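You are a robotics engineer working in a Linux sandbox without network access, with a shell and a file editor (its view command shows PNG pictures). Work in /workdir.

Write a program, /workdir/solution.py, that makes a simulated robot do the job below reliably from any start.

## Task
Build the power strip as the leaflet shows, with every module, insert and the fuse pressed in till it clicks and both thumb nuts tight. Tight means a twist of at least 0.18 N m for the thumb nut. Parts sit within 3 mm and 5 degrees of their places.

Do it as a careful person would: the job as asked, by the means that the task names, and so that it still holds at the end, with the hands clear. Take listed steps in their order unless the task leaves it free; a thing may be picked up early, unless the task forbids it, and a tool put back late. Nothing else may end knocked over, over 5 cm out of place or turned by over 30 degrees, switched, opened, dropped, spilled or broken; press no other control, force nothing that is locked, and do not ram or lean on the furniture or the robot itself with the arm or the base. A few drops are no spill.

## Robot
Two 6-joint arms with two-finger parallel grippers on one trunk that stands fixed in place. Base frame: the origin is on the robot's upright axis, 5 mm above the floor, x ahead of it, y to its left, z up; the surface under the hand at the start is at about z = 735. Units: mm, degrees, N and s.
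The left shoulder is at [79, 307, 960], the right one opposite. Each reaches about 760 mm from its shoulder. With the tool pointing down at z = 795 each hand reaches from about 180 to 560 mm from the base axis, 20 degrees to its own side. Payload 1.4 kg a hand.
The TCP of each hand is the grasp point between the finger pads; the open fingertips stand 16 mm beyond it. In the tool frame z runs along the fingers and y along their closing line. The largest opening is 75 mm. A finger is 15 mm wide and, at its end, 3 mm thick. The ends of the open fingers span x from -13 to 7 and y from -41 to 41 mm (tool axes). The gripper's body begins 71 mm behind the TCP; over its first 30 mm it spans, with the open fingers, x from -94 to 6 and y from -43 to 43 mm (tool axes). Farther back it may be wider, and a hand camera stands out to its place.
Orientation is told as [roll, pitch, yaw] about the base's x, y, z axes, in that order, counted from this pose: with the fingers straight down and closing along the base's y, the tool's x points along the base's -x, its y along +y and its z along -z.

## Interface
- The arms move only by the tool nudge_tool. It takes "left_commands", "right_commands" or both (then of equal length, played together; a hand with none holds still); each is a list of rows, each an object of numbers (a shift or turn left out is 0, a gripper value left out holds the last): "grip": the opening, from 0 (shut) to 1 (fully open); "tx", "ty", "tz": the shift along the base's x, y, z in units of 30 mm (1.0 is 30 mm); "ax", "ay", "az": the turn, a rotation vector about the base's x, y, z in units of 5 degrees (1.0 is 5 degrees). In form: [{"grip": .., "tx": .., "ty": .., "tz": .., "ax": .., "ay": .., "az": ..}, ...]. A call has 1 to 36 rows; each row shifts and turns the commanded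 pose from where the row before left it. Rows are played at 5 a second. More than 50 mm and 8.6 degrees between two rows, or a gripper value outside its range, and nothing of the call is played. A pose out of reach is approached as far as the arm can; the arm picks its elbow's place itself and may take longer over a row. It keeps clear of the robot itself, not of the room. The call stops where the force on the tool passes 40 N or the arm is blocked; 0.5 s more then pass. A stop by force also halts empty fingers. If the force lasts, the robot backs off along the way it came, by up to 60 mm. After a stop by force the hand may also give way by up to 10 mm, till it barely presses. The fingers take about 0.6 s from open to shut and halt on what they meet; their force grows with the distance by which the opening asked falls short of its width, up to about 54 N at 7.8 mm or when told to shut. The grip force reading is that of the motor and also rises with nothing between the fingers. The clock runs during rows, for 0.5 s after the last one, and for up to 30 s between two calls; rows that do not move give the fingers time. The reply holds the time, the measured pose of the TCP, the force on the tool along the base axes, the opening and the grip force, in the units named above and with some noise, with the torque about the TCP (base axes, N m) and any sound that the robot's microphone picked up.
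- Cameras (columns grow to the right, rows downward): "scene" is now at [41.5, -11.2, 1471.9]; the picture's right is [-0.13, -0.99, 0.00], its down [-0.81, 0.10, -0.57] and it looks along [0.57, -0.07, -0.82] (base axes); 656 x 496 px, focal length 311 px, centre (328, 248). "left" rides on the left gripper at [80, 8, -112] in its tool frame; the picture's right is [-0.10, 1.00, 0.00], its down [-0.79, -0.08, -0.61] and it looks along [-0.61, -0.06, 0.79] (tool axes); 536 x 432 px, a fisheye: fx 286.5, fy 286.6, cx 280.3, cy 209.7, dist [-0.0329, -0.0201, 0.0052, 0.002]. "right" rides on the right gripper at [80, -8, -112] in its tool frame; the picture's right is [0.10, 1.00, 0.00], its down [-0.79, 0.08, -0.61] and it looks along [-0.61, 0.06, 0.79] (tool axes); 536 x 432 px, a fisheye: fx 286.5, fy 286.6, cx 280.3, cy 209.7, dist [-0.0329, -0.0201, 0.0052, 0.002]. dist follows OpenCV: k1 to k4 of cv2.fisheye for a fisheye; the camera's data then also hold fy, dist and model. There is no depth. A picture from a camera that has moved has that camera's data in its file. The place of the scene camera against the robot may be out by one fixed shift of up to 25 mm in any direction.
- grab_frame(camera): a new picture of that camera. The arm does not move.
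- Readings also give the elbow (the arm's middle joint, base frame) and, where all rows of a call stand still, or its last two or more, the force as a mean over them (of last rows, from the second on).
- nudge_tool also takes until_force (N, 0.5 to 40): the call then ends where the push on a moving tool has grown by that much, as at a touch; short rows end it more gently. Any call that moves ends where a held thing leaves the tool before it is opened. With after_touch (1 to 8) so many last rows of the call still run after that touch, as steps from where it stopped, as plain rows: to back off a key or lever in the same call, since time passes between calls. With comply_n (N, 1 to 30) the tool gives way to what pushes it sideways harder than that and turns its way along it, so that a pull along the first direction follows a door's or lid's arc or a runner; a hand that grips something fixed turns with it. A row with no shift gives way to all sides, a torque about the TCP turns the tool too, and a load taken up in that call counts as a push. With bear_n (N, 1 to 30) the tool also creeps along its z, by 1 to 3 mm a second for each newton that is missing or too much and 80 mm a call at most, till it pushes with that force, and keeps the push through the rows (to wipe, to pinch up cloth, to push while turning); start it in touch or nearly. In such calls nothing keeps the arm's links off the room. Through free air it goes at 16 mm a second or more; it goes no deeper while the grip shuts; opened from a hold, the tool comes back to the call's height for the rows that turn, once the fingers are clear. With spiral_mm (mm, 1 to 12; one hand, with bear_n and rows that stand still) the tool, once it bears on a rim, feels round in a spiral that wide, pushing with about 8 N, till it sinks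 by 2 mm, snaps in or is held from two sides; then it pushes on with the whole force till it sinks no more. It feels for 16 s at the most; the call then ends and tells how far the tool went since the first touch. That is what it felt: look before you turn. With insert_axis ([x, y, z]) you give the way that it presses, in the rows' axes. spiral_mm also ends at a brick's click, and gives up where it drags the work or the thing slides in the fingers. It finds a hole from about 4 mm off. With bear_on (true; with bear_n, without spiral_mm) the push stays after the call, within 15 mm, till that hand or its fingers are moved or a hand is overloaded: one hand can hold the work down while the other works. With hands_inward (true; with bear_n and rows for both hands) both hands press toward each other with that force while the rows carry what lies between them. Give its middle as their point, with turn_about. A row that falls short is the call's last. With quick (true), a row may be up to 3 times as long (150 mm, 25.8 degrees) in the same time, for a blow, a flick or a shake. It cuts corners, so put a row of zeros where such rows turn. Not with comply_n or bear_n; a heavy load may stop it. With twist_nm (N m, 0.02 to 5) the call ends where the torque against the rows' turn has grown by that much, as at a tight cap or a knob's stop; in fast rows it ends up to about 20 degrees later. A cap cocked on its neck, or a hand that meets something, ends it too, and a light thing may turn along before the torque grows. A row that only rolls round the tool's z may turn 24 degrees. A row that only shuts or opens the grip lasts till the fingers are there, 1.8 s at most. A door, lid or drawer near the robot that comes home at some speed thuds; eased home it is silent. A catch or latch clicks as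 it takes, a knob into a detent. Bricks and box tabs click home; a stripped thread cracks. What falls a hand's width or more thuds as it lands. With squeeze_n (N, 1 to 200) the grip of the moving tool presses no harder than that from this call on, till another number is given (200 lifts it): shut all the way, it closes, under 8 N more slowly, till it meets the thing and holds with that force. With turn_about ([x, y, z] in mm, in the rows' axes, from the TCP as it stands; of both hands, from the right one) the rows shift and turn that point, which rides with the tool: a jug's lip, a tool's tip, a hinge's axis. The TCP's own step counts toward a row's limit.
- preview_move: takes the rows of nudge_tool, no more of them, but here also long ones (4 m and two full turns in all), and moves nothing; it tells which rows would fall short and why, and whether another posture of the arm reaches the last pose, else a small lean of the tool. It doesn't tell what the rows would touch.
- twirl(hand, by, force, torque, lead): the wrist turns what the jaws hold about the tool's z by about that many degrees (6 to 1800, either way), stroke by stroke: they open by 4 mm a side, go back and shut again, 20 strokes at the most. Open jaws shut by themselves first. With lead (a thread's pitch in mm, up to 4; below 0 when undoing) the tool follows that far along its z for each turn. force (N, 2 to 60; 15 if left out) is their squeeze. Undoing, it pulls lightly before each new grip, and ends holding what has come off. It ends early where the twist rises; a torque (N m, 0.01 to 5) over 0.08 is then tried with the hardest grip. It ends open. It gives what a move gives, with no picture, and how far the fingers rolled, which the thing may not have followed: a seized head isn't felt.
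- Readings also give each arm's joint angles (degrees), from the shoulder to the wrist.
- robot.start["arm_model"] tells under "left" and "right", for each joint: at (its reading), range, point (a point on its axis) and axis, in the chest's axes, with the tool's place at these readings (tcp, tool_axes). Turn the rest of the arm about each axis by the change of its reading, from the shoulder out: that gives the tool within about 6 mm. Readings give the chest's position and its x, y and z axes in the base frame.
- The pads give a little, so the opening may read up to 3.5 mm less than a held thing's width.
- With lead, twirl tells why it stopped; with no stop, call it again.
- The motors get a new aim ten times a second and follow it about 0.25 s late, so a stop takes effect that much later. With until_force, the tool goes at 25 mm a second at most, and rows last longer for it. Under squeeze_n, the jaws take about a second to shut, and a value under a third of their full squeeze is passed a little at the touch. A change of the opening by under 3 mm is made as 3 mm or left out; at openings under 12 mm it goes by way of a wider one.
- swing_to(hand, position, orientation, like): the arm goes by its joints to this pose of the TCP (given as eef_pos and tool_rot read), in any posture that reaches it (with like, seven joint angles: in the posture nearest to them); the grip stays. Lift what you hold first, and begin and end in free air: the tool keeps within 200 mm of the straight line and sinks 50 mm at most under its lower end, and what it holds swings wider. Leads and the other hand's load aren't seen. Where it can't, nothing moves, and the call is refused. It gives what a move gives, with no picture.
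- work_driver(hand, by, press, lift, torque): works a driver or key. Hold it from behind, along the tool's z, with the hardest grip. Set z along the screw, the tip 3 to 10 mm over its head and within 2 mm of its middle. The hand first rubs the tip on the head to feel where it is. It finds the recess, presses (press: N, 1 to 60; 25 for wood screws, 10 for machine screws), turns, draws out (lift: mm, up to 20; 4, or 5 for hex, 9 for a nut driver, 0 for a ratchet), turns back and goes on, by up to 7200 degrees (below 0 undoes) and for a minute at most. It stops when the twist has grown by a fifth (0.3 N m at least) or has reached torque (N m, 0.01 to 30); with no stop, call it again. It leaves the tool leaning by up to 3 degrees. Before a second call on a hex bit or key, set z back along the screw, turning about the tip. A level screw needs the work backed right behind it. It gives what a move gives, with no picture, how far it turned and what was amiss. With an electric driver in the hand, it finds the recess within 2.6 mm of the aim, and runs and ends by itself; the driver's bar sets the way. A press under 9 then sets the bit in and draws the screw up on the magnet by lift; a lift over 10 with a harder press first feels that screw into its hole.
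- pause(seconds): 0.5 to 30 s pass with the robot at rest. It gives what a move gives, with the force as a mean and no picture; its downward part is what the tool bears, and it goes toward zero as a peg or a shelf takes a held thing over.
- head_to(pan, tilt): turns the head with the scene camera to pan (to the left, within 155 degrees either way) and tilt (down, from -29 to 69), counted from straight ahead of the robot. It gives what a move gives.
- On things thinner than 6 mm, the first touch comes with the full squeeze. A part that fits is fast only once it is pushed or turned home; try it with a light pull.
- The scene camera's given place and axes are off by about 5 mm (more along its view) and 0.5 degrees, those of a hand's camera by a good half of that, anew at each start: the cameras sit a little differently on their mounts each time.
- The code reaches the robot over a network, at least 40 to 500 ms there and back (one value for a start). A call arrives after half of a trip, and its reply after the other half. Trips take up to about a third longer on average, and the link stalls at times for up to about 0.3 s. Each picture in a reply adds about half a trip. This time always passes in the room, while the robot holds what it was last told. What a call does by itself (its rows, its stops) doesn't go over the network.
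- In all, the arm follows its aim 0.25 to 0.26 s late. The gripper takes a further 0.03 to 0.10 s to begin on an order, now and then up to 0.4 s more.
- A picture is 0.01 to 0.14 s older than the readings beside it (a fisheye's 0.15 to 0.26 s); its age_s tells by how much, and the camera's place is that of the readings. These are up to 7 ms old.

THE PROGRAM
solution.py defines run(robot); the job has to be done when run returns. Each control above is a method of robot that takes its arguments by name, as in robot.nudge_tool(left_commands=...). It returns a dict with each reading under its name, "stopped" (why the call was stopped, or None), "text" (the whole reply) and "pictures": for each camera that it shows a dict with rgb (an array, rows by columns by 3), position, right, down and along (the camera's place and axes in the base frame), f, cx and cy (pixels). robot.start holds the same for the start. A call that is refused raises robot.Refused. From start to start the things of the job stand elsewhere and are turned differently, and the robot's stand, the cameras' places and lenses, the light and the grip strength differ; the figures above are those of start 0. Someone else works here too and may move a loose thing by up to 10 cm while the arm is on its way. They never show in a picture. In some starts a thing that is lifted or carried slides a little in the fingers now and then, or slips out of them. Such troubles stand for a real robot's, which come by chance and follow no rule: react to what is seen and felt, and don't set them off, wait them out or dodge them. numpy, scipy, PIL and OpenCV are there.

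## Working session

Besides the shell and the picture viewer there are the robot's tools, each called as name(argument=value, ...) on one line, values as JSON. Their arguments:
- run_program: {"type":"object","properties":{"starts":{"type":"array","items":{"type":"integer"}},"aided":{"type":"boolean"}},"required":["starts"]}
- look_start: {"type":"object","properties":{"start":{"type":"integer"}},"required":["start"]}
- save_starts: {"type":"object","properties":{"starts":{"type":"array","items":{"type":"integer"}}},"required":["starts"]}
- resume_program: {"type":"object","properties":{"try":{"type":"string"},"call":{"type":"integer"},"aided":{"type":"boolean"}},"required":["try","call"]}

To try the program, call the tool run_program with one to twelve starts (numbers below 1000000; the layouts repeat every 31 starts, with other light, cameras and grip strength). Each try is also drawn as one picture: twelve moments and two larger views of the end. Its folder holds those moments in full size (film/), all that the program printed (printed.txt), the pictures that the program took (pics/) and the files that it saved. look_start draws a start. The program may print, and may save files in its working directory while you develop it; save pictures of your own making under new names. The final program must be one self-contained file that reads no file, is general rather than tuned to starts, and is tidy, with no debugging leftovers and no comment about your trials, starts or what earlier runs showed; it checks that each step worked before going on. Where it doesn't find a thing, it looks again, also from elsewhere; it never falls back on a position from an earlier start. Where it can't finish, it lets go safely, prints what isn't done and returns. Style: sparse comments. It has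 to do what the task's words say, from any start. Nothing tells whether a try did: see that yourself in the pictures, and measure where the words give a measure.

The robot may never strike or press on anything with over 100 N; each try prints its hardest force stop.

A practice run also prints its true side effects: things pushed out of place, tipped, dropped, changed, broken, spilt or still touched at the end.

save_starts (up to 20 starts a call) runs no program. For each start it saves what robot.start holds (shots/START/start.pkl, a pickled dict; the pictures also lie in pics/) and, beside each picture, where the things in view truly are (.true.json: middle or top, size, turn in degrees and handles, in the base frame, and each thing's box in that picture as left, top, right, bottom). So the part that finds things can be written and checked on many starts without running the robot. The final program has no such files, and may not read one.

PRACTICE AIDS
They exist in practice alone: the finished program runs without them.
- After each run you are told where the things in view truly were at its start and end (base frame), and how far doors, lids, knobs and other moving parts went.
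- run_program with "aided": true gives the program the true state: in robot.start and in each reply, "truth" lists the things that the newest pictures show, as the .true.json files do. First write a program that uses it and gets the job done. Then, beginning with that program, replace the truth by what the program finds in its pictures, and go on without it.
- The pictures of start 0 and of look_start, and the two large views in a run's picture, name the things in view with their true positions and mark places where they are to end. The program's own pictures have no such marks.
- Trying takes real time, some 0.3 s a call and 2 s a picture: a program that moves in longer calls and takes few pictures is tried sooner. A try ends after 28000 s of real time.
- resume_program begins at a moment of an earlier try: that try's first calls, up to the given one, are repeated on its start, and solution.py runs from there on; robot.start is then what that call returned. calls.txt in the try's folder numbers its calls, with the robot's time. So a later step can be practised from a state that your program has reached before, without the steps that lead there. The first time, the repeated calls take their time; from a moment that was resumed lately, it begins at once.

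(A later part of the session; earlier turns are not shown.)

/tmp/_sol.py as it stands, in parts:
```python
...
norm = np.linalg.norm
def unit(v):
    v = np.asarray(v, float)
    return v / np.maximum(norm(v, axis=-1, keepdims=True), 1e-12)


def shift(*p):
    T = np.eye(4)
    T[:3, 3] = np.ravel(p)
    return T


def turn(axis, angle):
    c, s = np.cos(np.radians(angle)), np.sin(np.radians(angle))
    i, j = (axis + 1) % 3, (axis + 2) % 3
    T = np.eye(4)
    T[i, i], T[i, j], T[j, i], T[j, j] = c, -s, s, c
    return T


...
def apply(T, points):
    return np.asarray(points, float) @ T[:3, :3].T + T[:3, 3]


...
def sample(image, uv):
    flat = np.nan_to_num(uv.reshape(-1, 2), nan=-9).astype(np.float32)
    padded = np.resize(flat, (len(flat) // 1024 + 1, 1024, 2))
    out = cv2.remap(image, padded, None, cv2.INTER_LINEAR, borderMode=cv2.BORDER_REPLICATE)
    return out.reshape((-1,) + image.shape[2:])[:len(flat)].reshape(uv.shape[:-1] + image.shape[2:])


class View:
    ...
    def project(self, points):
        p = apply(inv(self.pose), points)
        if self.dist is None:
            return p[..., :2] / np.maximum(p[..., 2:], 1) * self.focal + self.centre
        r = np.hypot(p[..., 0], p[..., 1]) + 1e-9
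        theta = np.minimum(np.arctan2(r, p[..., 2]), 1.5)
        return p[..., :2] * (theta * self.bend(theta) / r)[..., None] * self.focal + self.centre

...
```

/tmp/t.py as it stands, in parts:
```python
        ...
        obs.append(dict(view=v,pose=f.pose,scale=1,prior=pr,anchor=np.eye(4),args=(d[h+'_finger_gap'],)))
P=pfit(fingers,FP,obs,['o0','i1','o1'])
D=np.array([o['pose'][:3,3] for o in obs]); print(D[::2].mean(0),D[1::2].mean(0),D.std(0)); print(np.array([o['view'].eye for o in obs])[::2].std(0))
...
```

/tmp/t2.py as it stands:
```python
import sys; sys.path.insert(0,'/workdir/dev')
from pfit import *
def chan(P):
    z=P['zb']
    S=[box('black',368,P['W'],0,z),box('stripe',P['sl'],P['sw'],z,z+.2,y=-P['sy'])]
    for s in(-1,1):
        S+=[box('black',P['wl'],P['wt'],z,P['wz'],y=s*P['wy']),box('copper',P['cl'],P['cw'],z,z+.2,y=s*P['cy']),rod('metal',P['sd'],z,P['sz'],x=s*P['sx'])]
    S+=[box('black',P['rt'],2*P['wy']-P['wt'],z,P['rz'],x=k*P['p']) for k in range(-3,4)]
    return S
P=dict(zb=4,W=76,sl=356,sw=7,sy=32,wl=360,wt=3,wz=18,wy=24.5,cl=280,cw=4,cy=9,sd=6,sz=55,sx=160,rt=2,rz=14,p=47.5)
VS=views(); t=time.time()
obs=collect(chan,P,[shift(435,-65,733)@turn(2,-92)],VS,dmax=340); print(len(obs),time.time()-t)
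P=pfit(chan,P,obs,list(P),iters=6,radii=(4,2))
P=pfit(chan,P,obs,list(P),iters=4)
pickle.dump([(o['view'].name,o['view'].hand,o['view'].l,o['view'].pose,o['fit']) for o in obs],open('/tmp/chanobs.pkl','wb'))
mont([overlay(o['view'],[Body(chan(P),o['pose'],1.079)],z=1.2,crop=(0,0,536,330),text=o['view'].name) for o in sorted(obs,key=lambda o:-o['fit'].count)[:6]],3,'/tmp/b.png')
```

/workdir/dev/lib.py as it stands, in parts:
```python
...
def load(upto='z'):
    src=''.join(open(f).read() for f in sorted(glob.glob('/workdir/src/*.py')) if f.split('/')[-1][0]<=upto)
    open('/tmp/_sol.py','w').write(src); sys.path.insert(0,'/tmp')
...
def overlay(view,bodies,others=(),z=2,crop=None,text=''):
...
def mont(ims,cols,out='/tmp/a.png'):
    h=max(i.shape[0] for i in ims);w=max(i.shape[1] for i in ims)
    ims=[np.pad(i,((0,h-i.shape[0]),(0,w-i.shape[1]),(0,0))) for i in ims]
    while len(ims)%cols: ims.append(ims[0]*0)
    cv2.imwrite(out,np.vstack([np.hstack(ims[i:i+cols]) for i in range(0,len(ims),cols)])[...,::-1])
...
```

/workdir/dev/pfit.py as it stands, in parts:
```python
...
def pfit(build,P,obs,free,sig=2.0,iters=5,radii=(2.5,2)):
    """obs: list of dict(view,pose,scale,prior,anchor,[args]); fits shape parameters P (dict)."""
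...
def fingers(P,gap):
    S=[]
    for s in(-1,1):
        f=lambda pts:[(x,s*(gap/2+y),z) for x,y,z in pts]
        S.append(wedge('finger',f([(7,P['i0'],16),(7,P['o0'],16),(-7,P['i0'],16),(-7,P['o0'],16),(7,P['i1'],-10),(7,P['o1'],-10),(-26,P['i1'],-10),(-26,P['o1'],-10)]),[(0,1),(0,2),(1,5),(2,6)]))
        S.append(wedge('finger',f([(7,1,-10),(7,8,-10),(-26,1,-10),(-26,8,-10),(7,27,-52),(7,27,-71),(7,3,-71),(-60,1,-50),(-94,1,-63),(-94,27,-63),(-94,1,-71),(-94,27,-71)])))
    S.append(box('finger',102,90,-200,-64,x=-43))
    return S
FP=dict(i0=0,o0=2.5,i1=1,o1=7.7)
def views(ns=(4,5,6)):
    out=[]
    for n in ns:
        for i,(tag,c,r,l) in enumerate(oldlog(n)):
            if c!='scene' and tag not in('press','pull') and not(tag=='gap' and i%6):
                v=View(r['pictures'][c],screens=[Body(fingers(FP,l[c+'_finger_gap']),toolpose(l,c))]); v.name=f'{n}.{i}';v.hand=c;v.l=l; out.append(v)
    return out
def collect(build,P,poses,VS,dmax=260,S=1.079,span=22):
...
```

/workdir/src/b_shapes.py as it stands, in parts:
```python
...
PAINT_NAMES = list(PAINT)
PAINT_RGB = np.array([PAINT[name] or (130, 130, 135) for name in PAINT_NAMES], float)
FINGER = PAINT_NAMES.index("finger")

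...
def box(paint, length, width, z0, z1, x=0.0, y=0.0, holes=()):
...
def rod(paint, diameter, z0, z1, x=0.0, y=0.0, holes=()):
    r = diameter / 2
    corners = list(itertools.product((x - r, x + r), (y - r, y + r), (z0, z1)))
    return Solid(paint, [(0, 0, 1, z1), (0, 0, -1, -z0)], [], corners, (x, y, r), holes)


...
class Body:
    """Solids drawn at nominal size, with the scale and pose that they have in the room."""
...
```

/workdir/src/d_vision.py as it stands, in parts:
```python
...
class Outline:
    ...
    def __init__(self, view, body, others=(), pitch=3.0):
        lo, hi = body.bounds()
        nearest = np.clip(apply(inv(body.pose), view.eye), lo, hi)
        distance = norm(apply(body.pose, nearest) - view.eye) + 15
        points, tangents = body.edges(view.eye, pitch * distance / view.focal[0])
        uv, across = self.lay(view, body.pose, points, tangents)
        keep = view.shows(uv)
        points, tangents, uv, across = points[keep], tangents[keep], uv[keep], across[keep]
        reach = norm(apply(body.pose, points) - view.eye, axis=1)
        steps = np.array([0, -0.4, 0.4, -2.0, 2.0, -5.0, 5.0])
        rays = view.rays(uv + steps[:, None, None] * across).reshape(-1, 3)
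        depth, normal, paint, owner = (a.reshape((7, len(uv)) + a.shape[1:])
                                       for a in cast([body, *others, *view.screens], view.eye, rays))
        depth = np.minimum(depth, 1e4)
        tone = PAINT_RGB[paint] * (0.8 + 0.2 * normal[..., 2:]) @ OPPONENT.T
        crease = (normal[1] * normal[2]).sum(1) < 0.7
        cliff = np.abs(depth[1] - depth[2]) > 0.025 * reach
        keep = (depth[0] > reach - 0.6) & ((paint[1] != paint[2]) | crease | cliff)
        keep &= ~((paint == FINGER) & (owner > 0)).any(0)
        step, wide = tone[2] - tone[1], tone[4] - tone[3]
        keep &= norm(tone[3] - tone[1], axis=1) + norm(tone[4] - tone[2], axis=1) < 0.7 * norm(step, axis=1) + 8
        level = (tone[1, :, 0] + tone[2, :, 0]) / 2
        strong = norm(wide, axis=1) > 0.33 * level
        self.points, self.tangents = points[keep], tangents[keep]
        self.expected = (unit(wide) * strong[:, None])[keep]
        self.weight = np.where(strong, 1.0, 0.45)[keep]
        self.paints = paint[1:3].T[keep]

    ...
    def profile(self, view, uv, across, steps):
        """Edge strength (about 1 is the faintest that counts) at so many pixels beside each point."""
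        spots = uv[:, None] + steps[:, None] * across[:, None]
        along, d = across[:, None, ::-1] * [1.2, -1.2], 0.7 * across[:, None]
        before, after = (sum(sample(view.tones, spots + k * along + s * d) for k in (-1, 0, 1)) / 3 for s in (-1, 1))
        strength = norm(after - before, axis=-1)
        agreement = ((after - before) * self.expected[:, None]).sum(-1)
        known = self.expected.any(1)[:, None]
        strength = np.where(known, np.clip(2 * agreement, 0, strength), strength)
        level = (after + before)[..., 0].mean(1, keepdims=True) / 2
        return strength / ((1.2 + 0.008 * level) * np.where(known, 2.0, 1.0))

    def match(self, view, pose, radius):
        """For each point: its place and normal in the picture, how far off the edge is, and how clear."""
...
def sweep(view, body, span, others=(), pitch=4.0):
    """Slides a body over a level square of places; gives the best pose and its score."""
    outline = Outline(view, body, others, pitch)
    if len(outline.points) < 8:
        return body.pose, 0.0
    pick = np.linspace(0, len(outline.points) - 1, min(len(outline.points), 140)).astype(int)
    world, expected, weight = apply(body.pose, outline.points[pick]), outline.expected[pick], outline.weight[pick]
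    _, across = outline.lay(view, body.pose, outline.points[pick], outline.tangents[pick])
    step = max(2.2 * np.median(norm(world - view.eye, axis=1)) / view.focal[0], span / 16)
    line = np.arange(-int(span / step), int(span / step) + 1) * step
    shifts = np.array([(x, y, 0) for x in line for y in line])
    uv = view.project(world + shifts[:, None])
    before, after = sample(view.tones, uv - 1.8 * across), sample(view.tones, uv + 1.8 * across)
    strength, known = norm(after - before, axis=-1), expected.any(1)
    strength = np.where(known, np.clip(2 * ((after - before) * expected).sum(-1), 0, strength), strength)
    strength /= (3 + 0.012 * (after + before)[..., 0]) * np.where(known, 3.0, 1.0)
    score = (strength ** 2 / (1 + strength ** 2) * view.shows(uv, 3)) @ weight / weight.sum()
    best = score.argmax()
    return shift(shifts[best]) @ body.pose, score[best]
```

View /tmp/b.png

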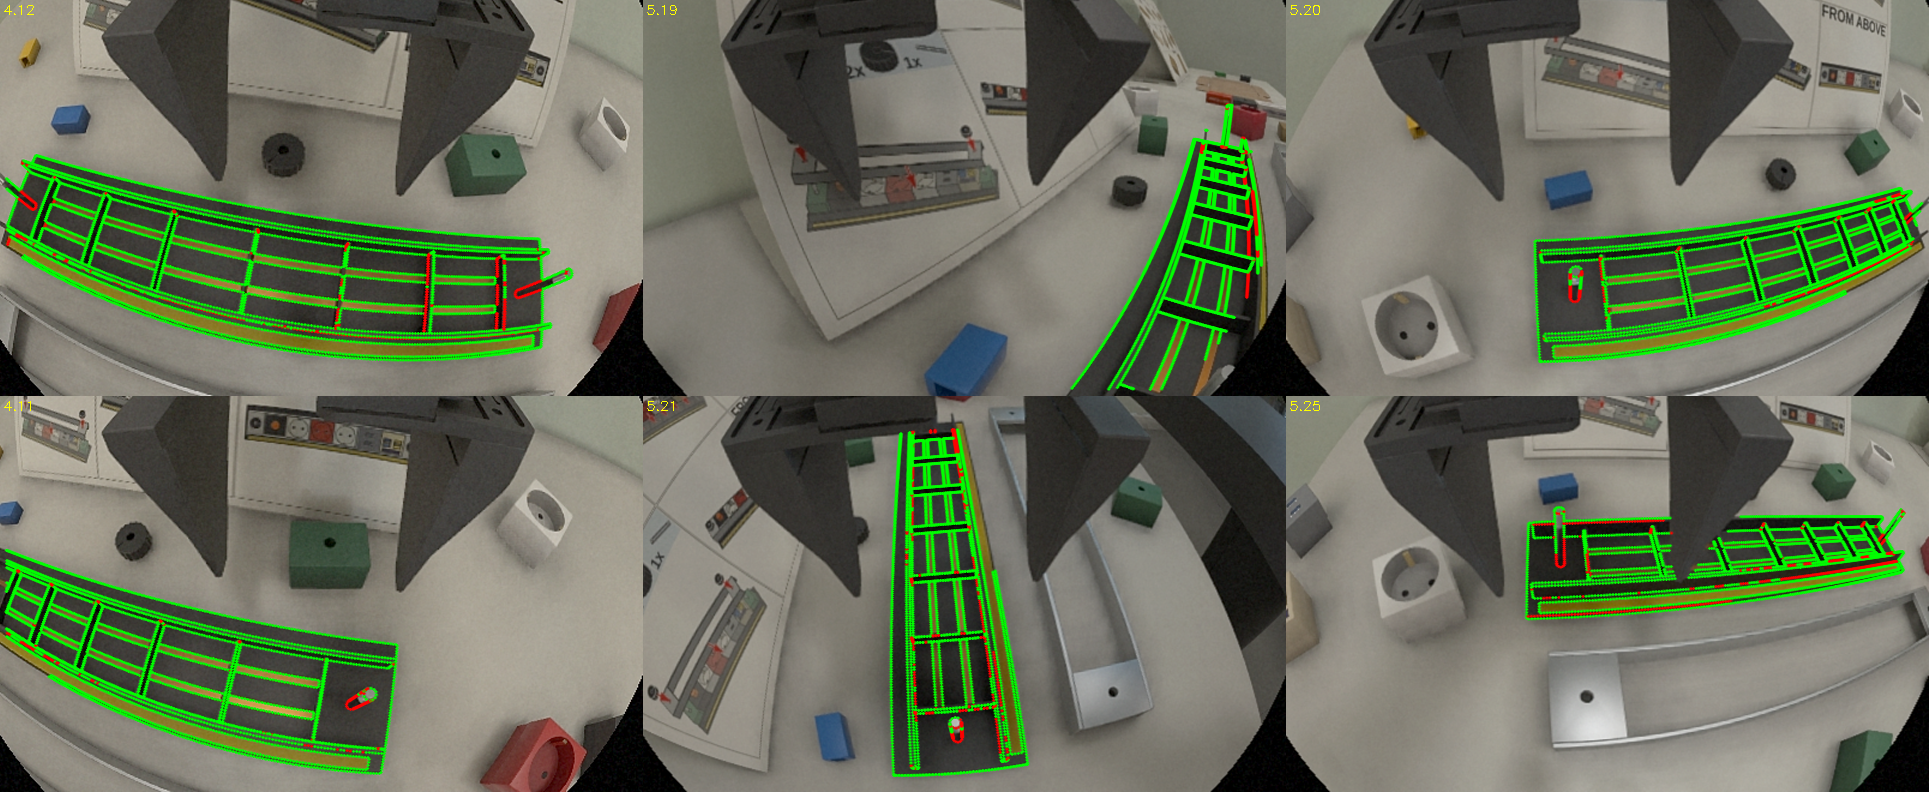

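```bash
cd /workdir; cp /tmp/a.png /tmp/f.png; cat > /tmp/t3.py <<'EOF'
import sys; sys.path.insert(0,'/workdir/dev')
from pfit import *
VS={v.name:v for v in views()}
O={o[0]:o for o in pickle.load(open('/tmp/chanobs.pkl','rb'))}
ims=[]
for n,z in(('4.11',4),('4.12',12),('5.20',12),('5.21',12)):
    X,Y=np.meshgrid(np.arange(-190,190,.25),np.arange(42,-42,-.25))
    im=sample(VS[n].rgb,VS[n].project(apply(O[n][4].pose,np.stack([X,Y,X*0+z],-1)*1.079)))
    im=(255*np.clip(im/130,0,1)**.7).astype('uint8')
    for k in list(np.arange(-3,4)*48)+[-160,160,-184,184]: cv2.line(im,(int((k+190)*4),0),(int((k+190)*4),90),(0,255,0))
    ims.append(im[:260])
ims.append(cv2.imread('/tmp/f.png')[:400,:,::-1])
mont(ims,1)
EOF
python3 /tmp/t3.py
```

```text
(no output)
```

View /tmp/a.png

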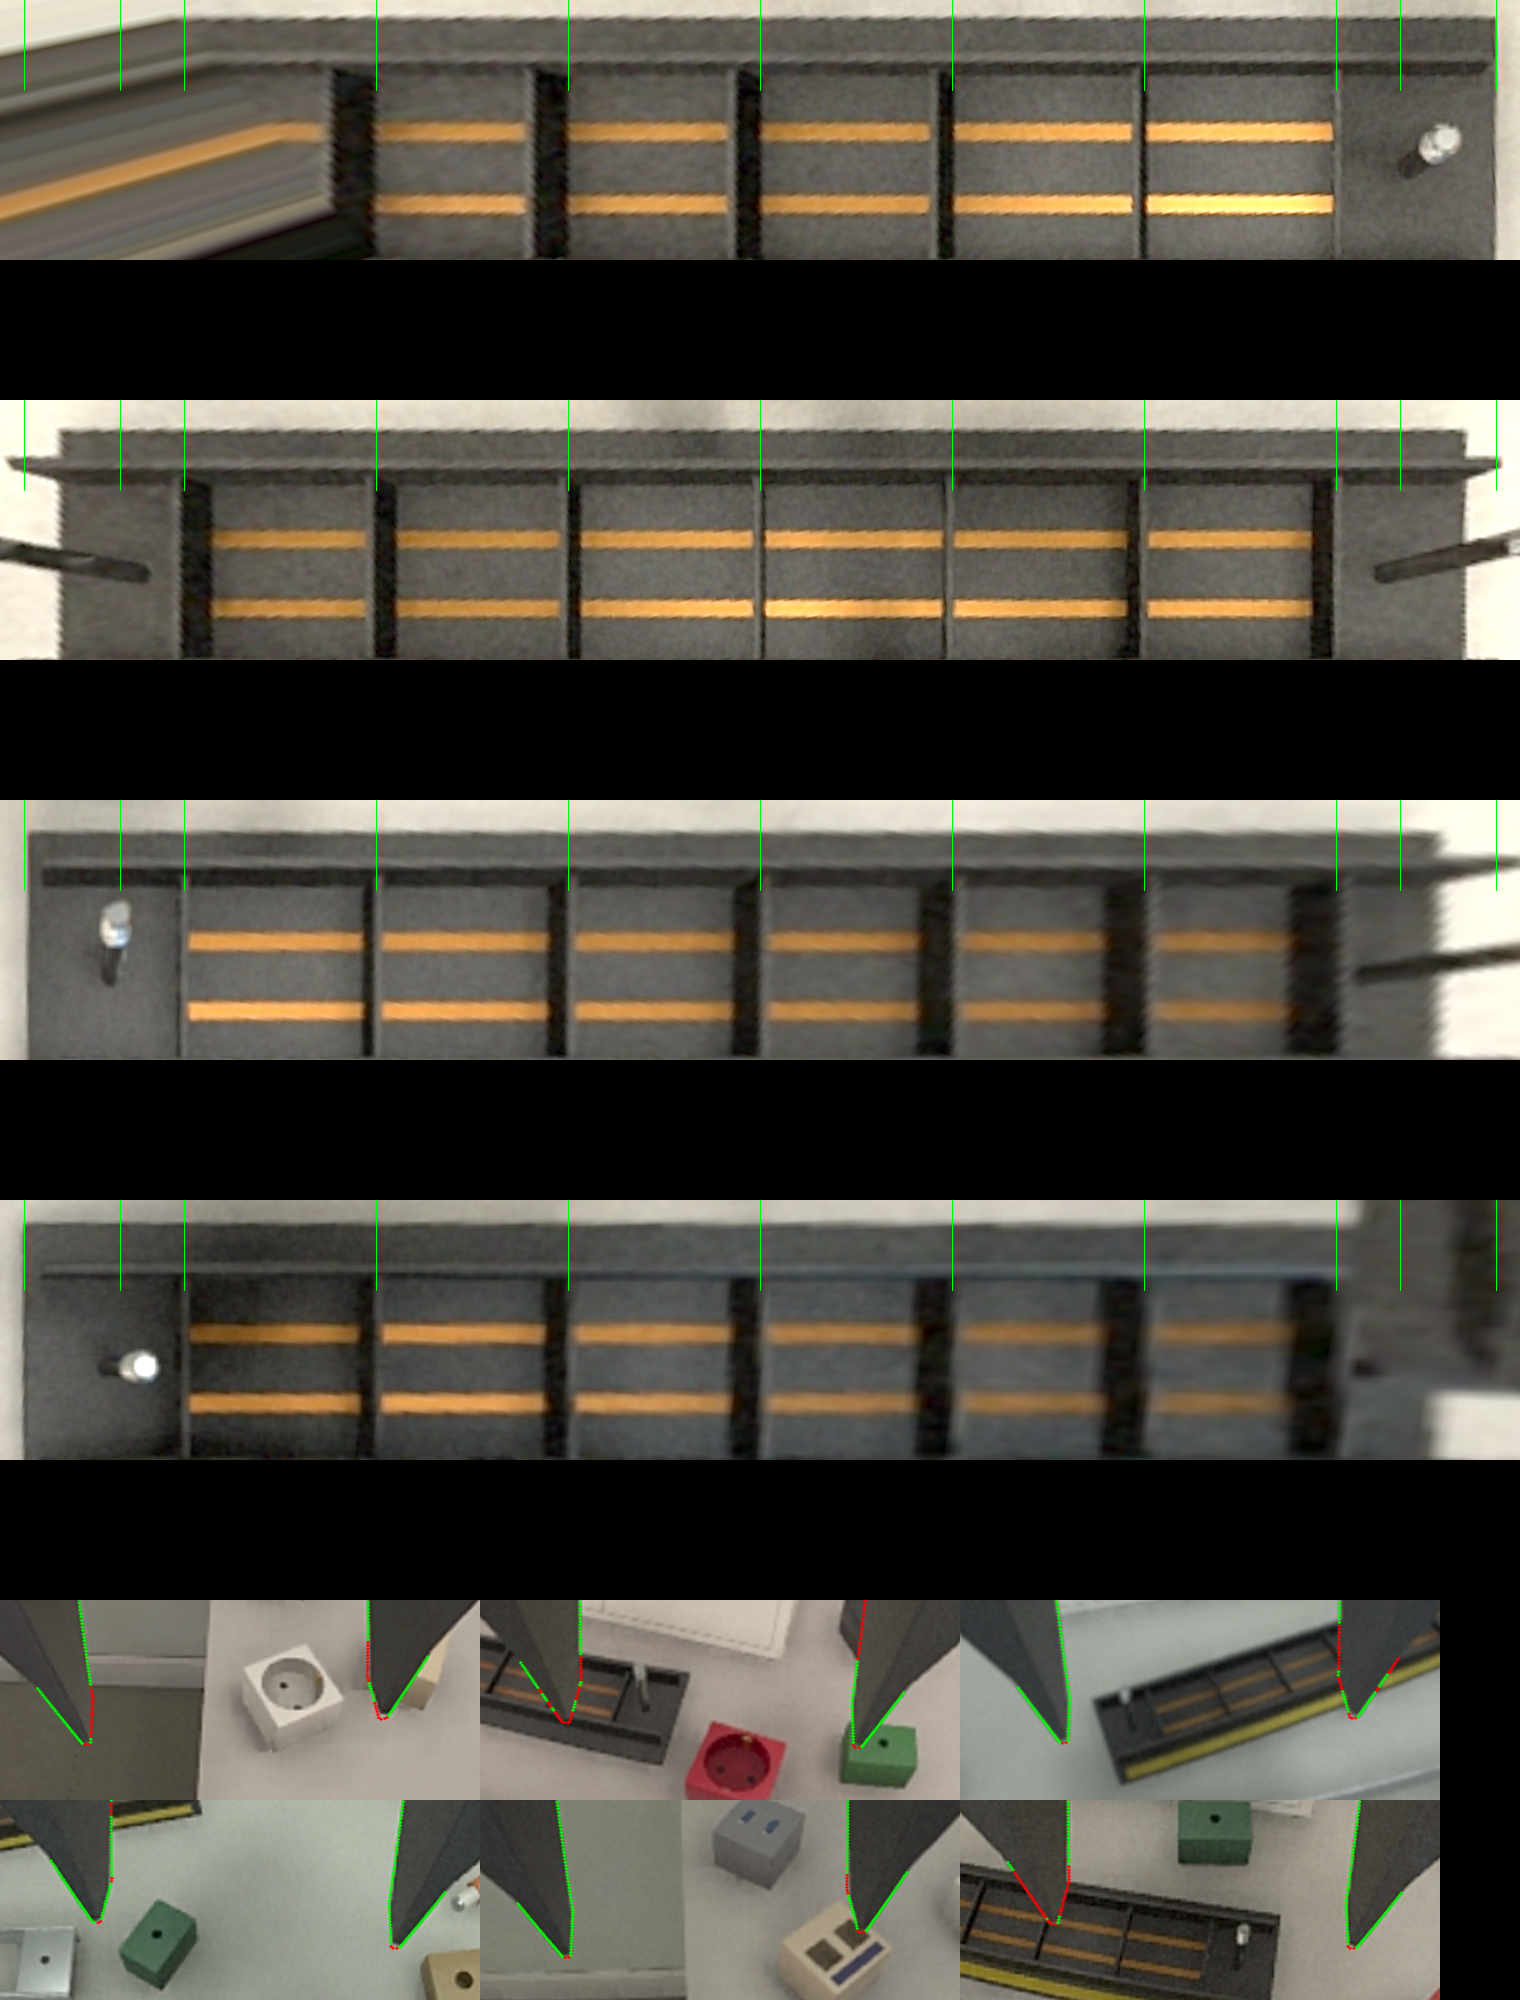

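```bash
cd /workdir; python3 - <<'EOF'
import re
p='src/d_vision.py'; s=open(p).read()
s=s.replace("""        self.expected = (unit(wide) * strong[:, None])[keep]
""","""        shaded = (paint[1] == paint[2]) & (paint[1] != METAL) & (np.abs(normal[1, :, 2] - normal[2, :, 2]) > 0.7)
        self.expected = (unit(step) * (strong | shaded)[:, None])[keep]
        self.faintest = np.where(strong, 2.0, 1.0)[keep]
""")
s=s.replace("        strong = norm(wide, axis=1) > 0.33 * level\n","        strong = np.minimum(norm(wide, axis=1), norm(step, axis=1)) > 0.33 * level\n")
s=s.replace("np.where(known, 2.0, 1.0))\n\n    def match","self.faintest[:, None])\n\n    def match")
s=s.replace("* np.where(known, 3.0, 1.0)","* outline.faintest[pick] ** 1.6")
open(p,'w').write(s)
p='src/b_shapes.py'; s=open(p).read()
s=s.replace('FINGER = PAINT_NAMES.index("finger")','FINGER, METAL = PAINT_NAMES.index("finger"), PAINT_NAMES.index("metal")')
open(p,'w').write(s)
p='dev/pfit.py'; s=open(p).read()
s=s.replace("[(7,P['i0'],16),(7,P['o0'],16),(-7,P['i0'],16),(-7,P['o0'],16),","[(7,P['i0'],P['zt']),(7,P['o0'],P['zt']),(P['xb'],P['ib'],P['zt']),(P['xb'],P['o0'],P['zt']),").replace("FP=dict(i0=0,o0=2.5,i1=1,o1=7.7)","FP=dict(i0=0,o0=2.5,i1=.5,o1=7.,zt=15,xb=-7,ib=0)")
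s=s.replace("[(7,1,-10),(7,8,-10),(-26,1,-10),","[(7,1,-10),(7,7,-10),(-26,1,-10),").replace("span=22","span=30")
open(p,'w').write(s)
EOF
sed -i "s/\['o0','i1','o1'\]/['o0','i1','o1','xb','ib','i0'],sig=1,iters=8/" /tmp/t.py; python3 /tmp/t.py | tail -n +3; sed -i 's/rz=14,p=47.5/rz=12,p=48/;s/wt=3,/wt=2.4,/;s/cl=280/cl=286/;s/sl=356/sl=352/;s/sx=160/sx=161/;s/radii=(4,2)/radii=(3,2)/' /tmp/t2.py; sed -i "s/^P=pfit(chan,P,obs,list(P),iters=6/obs=[o for o in obs if o['fit'].share>.6]\n&/" /tmp/t2.py;  python3 /tmp/t2.py
cat > /tmp/t4.py <<'EOF'
import sys; sys.path.insert(0,'/workdir/dev')
from pfit import *
def mod(P,c,holes=()): return [box(c,47,P['w'],P['fz'],P['h'],holes=holes),box(c,P['fl'],P['fw'],0,P['fz'])]
M=dict(w=45,fz=10,h=36,fl=45,fw=45)
def data(P): return mod(P,'beige',[box('beige',P['px'],P['py'],P['pz'],P['h'],x=s*P['cx'],y=P['cy']) for s in(-1,1)])+[box('label',P['ll'],P['lw'],P['h'],P['h']+.2,y=P['ly'])]
def chg(P): return mod(P,'grey')+[b for s in(-1,1) for b in(box('hole',P['ul'],P['uw'],P['h'],P['h']+.2,y=s*P['uy']),box('blue',P['bl'],P['bw'],P['h'],P['h']+.3,y=s*P['uy']+P['bo']))]
def mains(c): return lambda P: mod(P,c,[rod(c,P['d'],P['z'],P['h'])])+[rod('hole',P['hd'],P['z'],P['z']+.1,x=s*P['hx']) for s in(-1,1)]
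def fm(P): return mod(P,'dark',[rod('hole',P['d'],15,P['h'])])
def eb(P): return [box('green',P['l'],45,0,P['h'],holes=[rod('hole',P['d'],0,P['h'],x=P['x'])])]
def ins(c): return lambda P:[box(c,P['x'],P['y'],0,29,holes=[box('hole',P['hx'],P['hy'],19,29,x=P['ox'],y=P['oy'])])]
def nut(P): return [rod('dark',24.2,P['z'],P['h'],holes=[rod('hole',P['hd'],0,P['h'])]),rod('dark',P['d2'],0,P['z'])]
def fuse(P): return [rod('orange',P['d'],P['z1'],32),rod('cream',P['d2'],P['z0'],P['z1']),rod('metal',P['d3'],0,P['z0'])]
def cov(P): return [b for s in(-1,1) for b in(box('metal',360,P['t'],0,P['h'],y=s*P['y']),box('metal',P['pl'],2*P['y']-P['t'],P['pz'],P['h'],x=s*(180-P['pl']/2),holes=[rod('hole',P['d'],P['pz'],P['h'],x=s*P['hx'])]))]
VS=views(); S=1.079
up=lambda x,y,a:shift(x,y,733)@turn(2,a)
ly=lambda x,y,z,a,t,h:shift(x,y,z)@turn(2,a)@turn(1,t)@shift(0,0,-h*S/2)
jobs={'data':(data,{**M,'px':15,'py':17,'pz':18,'cx':11,'cy':0,'ll':38,'lw':6,'ly':-16},[up(389,335,-58)]),
'chg':(chg,{**M,'ul':13,'uw':5.5,'uy':9.5,'bl':11,'bw':2,'bo':0},[up(498,366,141)]),
'white':(mains('white'),{**M,'d':38,'z':20,'hd':5,'hx':9.5},[up(416,206,113)]),
'red':(mains('red'),{**M,'d':38,'z':20,'hd':5,'hx':9.5},[up(381,-365,-127)]),
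'fm':(fm,{**M,'d':12},[up(379,-460,89)]),
'eb':(eb,dict(l=30,h=30,d=6.6,x=0),[up(520,-215,8)]),
'blue':(ins('blue'),dict(x=14.6,y=16.6,hx=11,hy=9,ox=0,oy=0),[ly(520,107,741,-79,-90,29)]),
'nut':(nut,dict(z=5,h=15,hd=6,d2=14),[up(513,-74,0),up(250,-221,0)]),
'fuse':(fuse,dict(d=18,z1=20,d2=12,z0=4,d3=10),[ly(239,-279,742,123,-81,32)]),
'cov':(cov,dict(t=2,h=21,y=25,pl=36,pz=18,d=6.6,hx=161),[up(334,-71,-92)])}
ims=[]
for k,(b,P,T) in jobs.items():
    obs=collect(b,P,T,VS,dmax=260 if k=='cov' else 200); print(k,len(obs))
    P=pfit(b,P,obs,list(P),iters=6,radii=(3,2),sig=1.5)
    ims+=[overlay(o['view'],[Body(b(P),o['pose'],S)],z=1.8,crop=170,text=o['view'].name) for o in sorted(obs,key=lambda o:-o['fit'].count)[:2]]
mont(ims,6)
EOF
python3 /tmp/t4.py
```

```text
o0=2.55(0.05) i1=0.32(0.03) o1=7.06(0.05) xb=-4.98(0.24) ib=-0.08(0.04) i0=-0.08(0.05)
[-0.28 -0.02 -1.14] [-0.76  0.55 -0.73] [2.48 1.82 1.9 ]
[0.14 0.13 0.17]
left 75.1 [ 2.39  1.71 -0.58] 0.64 [0.11 0.06 0.11]
left 59.8 [ 2.71  1.69 -0.83] 0.67 [0.11 0.05 0.11]
left 44.9 [ 2.73  1.68 -0.83] 0.69 [0.14 0.05 0.12]
left 29.9 [ 2.84  1.69 -0.9 ] 0.63 [0.16 0.05 0.14]
left 15.0 [ 3.04  1.72 -1.04] 0.6 [0.21 0.05 0.19]
right 75.1 [ 1.46 -0.58 -2.33] 0.67 [0.11 0.06 0.11]
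right 59.8 [ 1.75 -0.67 -2.5 ] 0.68 [0.12 0.05 0.11]
right 44.9 [ 1.73 -0.68 -2.45] 0.71 [0.14 0.05 0.12]
right 29.9 [ 1.92 -0.69 -2.56] 0.64 [0.16 0.05 0.14]
right 15.0 [ 2.02 -0.73 -2.64] 0.6 [0.2  0.05 0.18]
28 12.7895827293396
share [0.94 0.79 0.9  0.9  0.92 0.91 0.86 0.91 0.87 0.88 0.86 0.88 0.91 0.55 0.66]
zb=3.70(0.09) W=75.81(0.05) sl=352.59(0.25) sw=7.22(0.03) sy=32.50(0.02) wl=359.82(0.19) wt=2.31(0.03) wz=17.30(0.09) wy=24.44(0.02) cl=287.00(0.50) cw=4.28(0.02) cy=9.02(0.01) sd=5.44(0.08) sz=53.91(0.34) sx=161.99(0.07) rt=0.96(0.07) rz=11.87(0.11) p=48.09(0.02)
share [0.94 0.78 0.89 0.91 0.93 0.92 0.88 0.94 0.88 0.89 0.87 0.89 0.93 0.55 0.65]
zb=3.70(0.09) W=75.96(0.05) sl=352.56(0.26) sw=7.24(0.03) sy=32.57(0.02) wl=359.79(0.19) wt=2.32(0.03) wz=17.34(0.09) wy=24.49(0.02) cl=287.00(0.52) cw=4.29(0.02) cy=9.04(0.01) sd=5.54(0.07) sz=53.29(0.25) sx=161.97(0.06) rt=0.10(0.04) rz=12.09(0.10) p=48.24(0.02)
data 7
share [0.88 0.85 0.86 0.85 0.67 0.61 0.94]
w=44.72(0.16) fz=10.59(0.85) h=34.98(0.55) fl=45.06(0.54) fw=43.34(0.44) px=15.48(0.11) py=17.37(0.11) pz=17.30(0.78) cx=11.19(0.06) cy=0.08(0.07) ll=38.60(0.19) lw=7.02(0.06) ly=-16.09(0.08)
chg 4
share [0.7  0.85 0.91 0.9 ]
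w=44.66(0.17) fz=10.26(1.33) h=36.22(1.00) fl=44.31(0.42) fw=44.77(0.41) ul=13.03(0.17) uw=5.05(0.09) uy=9.12(0.04) bl=10.81(0.30) bw=1.86(0.09) bo=0.03(0.06)
white 6
share [0.83 0.88 0.92 0.89 0.7  0.27]
w=44.57(0.19) fz=8.36(0.87) h=36.54(0.73) fl=44.48(0.50) fw=44.81(0.56) d=38.50(0.14) z=20.41(0.72) hd=4.86(0.09) hx=9.57(0.07)
red 0
share []
w=45.00(1.50) fz=10.00(1.50) h=36.00(1.50) fl=45.00(1.50) fw=45.00(1.50) d=38.00(1.50) z=20.00(1.50) hd=5.00(1.50) hx=9.50(1.50)
fm 0
share []
w=45.00(1.50) fz=10.00(1.50) h=36.00(1.50) fl=45.00(1.50) fw=45.00(1.50) d=12.00(1.50)
eb 3
share [0.51 0.45 0.42]
l=30.01(1.12) h=30.79(0.63) d=7.74(0.76) x=-1.34(0.61)
blue 3
share [0.28 0.99 0.99]
x=14.70(0.87) y=16.71(0.24) hx=11.20(1.37) hy=8.44(0.31) ox=0.39(0.87) oy=-0.04(0.16)
nut 8
share [0.18 0.28 0.85 0.97 0.92 0.91 0.98 0.95]
z=4.67(0.56) h=14.49(0.56) hd=6.07(0.16) d2=12.85(1.30)
fuse 5
share [0.2  0.22 0.38 0.26 0.31]
d=17.58(0.68) z1=20.10(0.67) d2=12.08(0.65) z0=4.19(0.41) d3=10.60(0.70)
cov 6
share [0.66 0.61 0.99 0.86 0.86 0.68]
t=0.01(0.05) h=21.91(0.43) y=25.49(0.35) pl=35.61(0.84) pz=18.51(0.61) d=6.34(1.31) hx=160.53(1.13)
```

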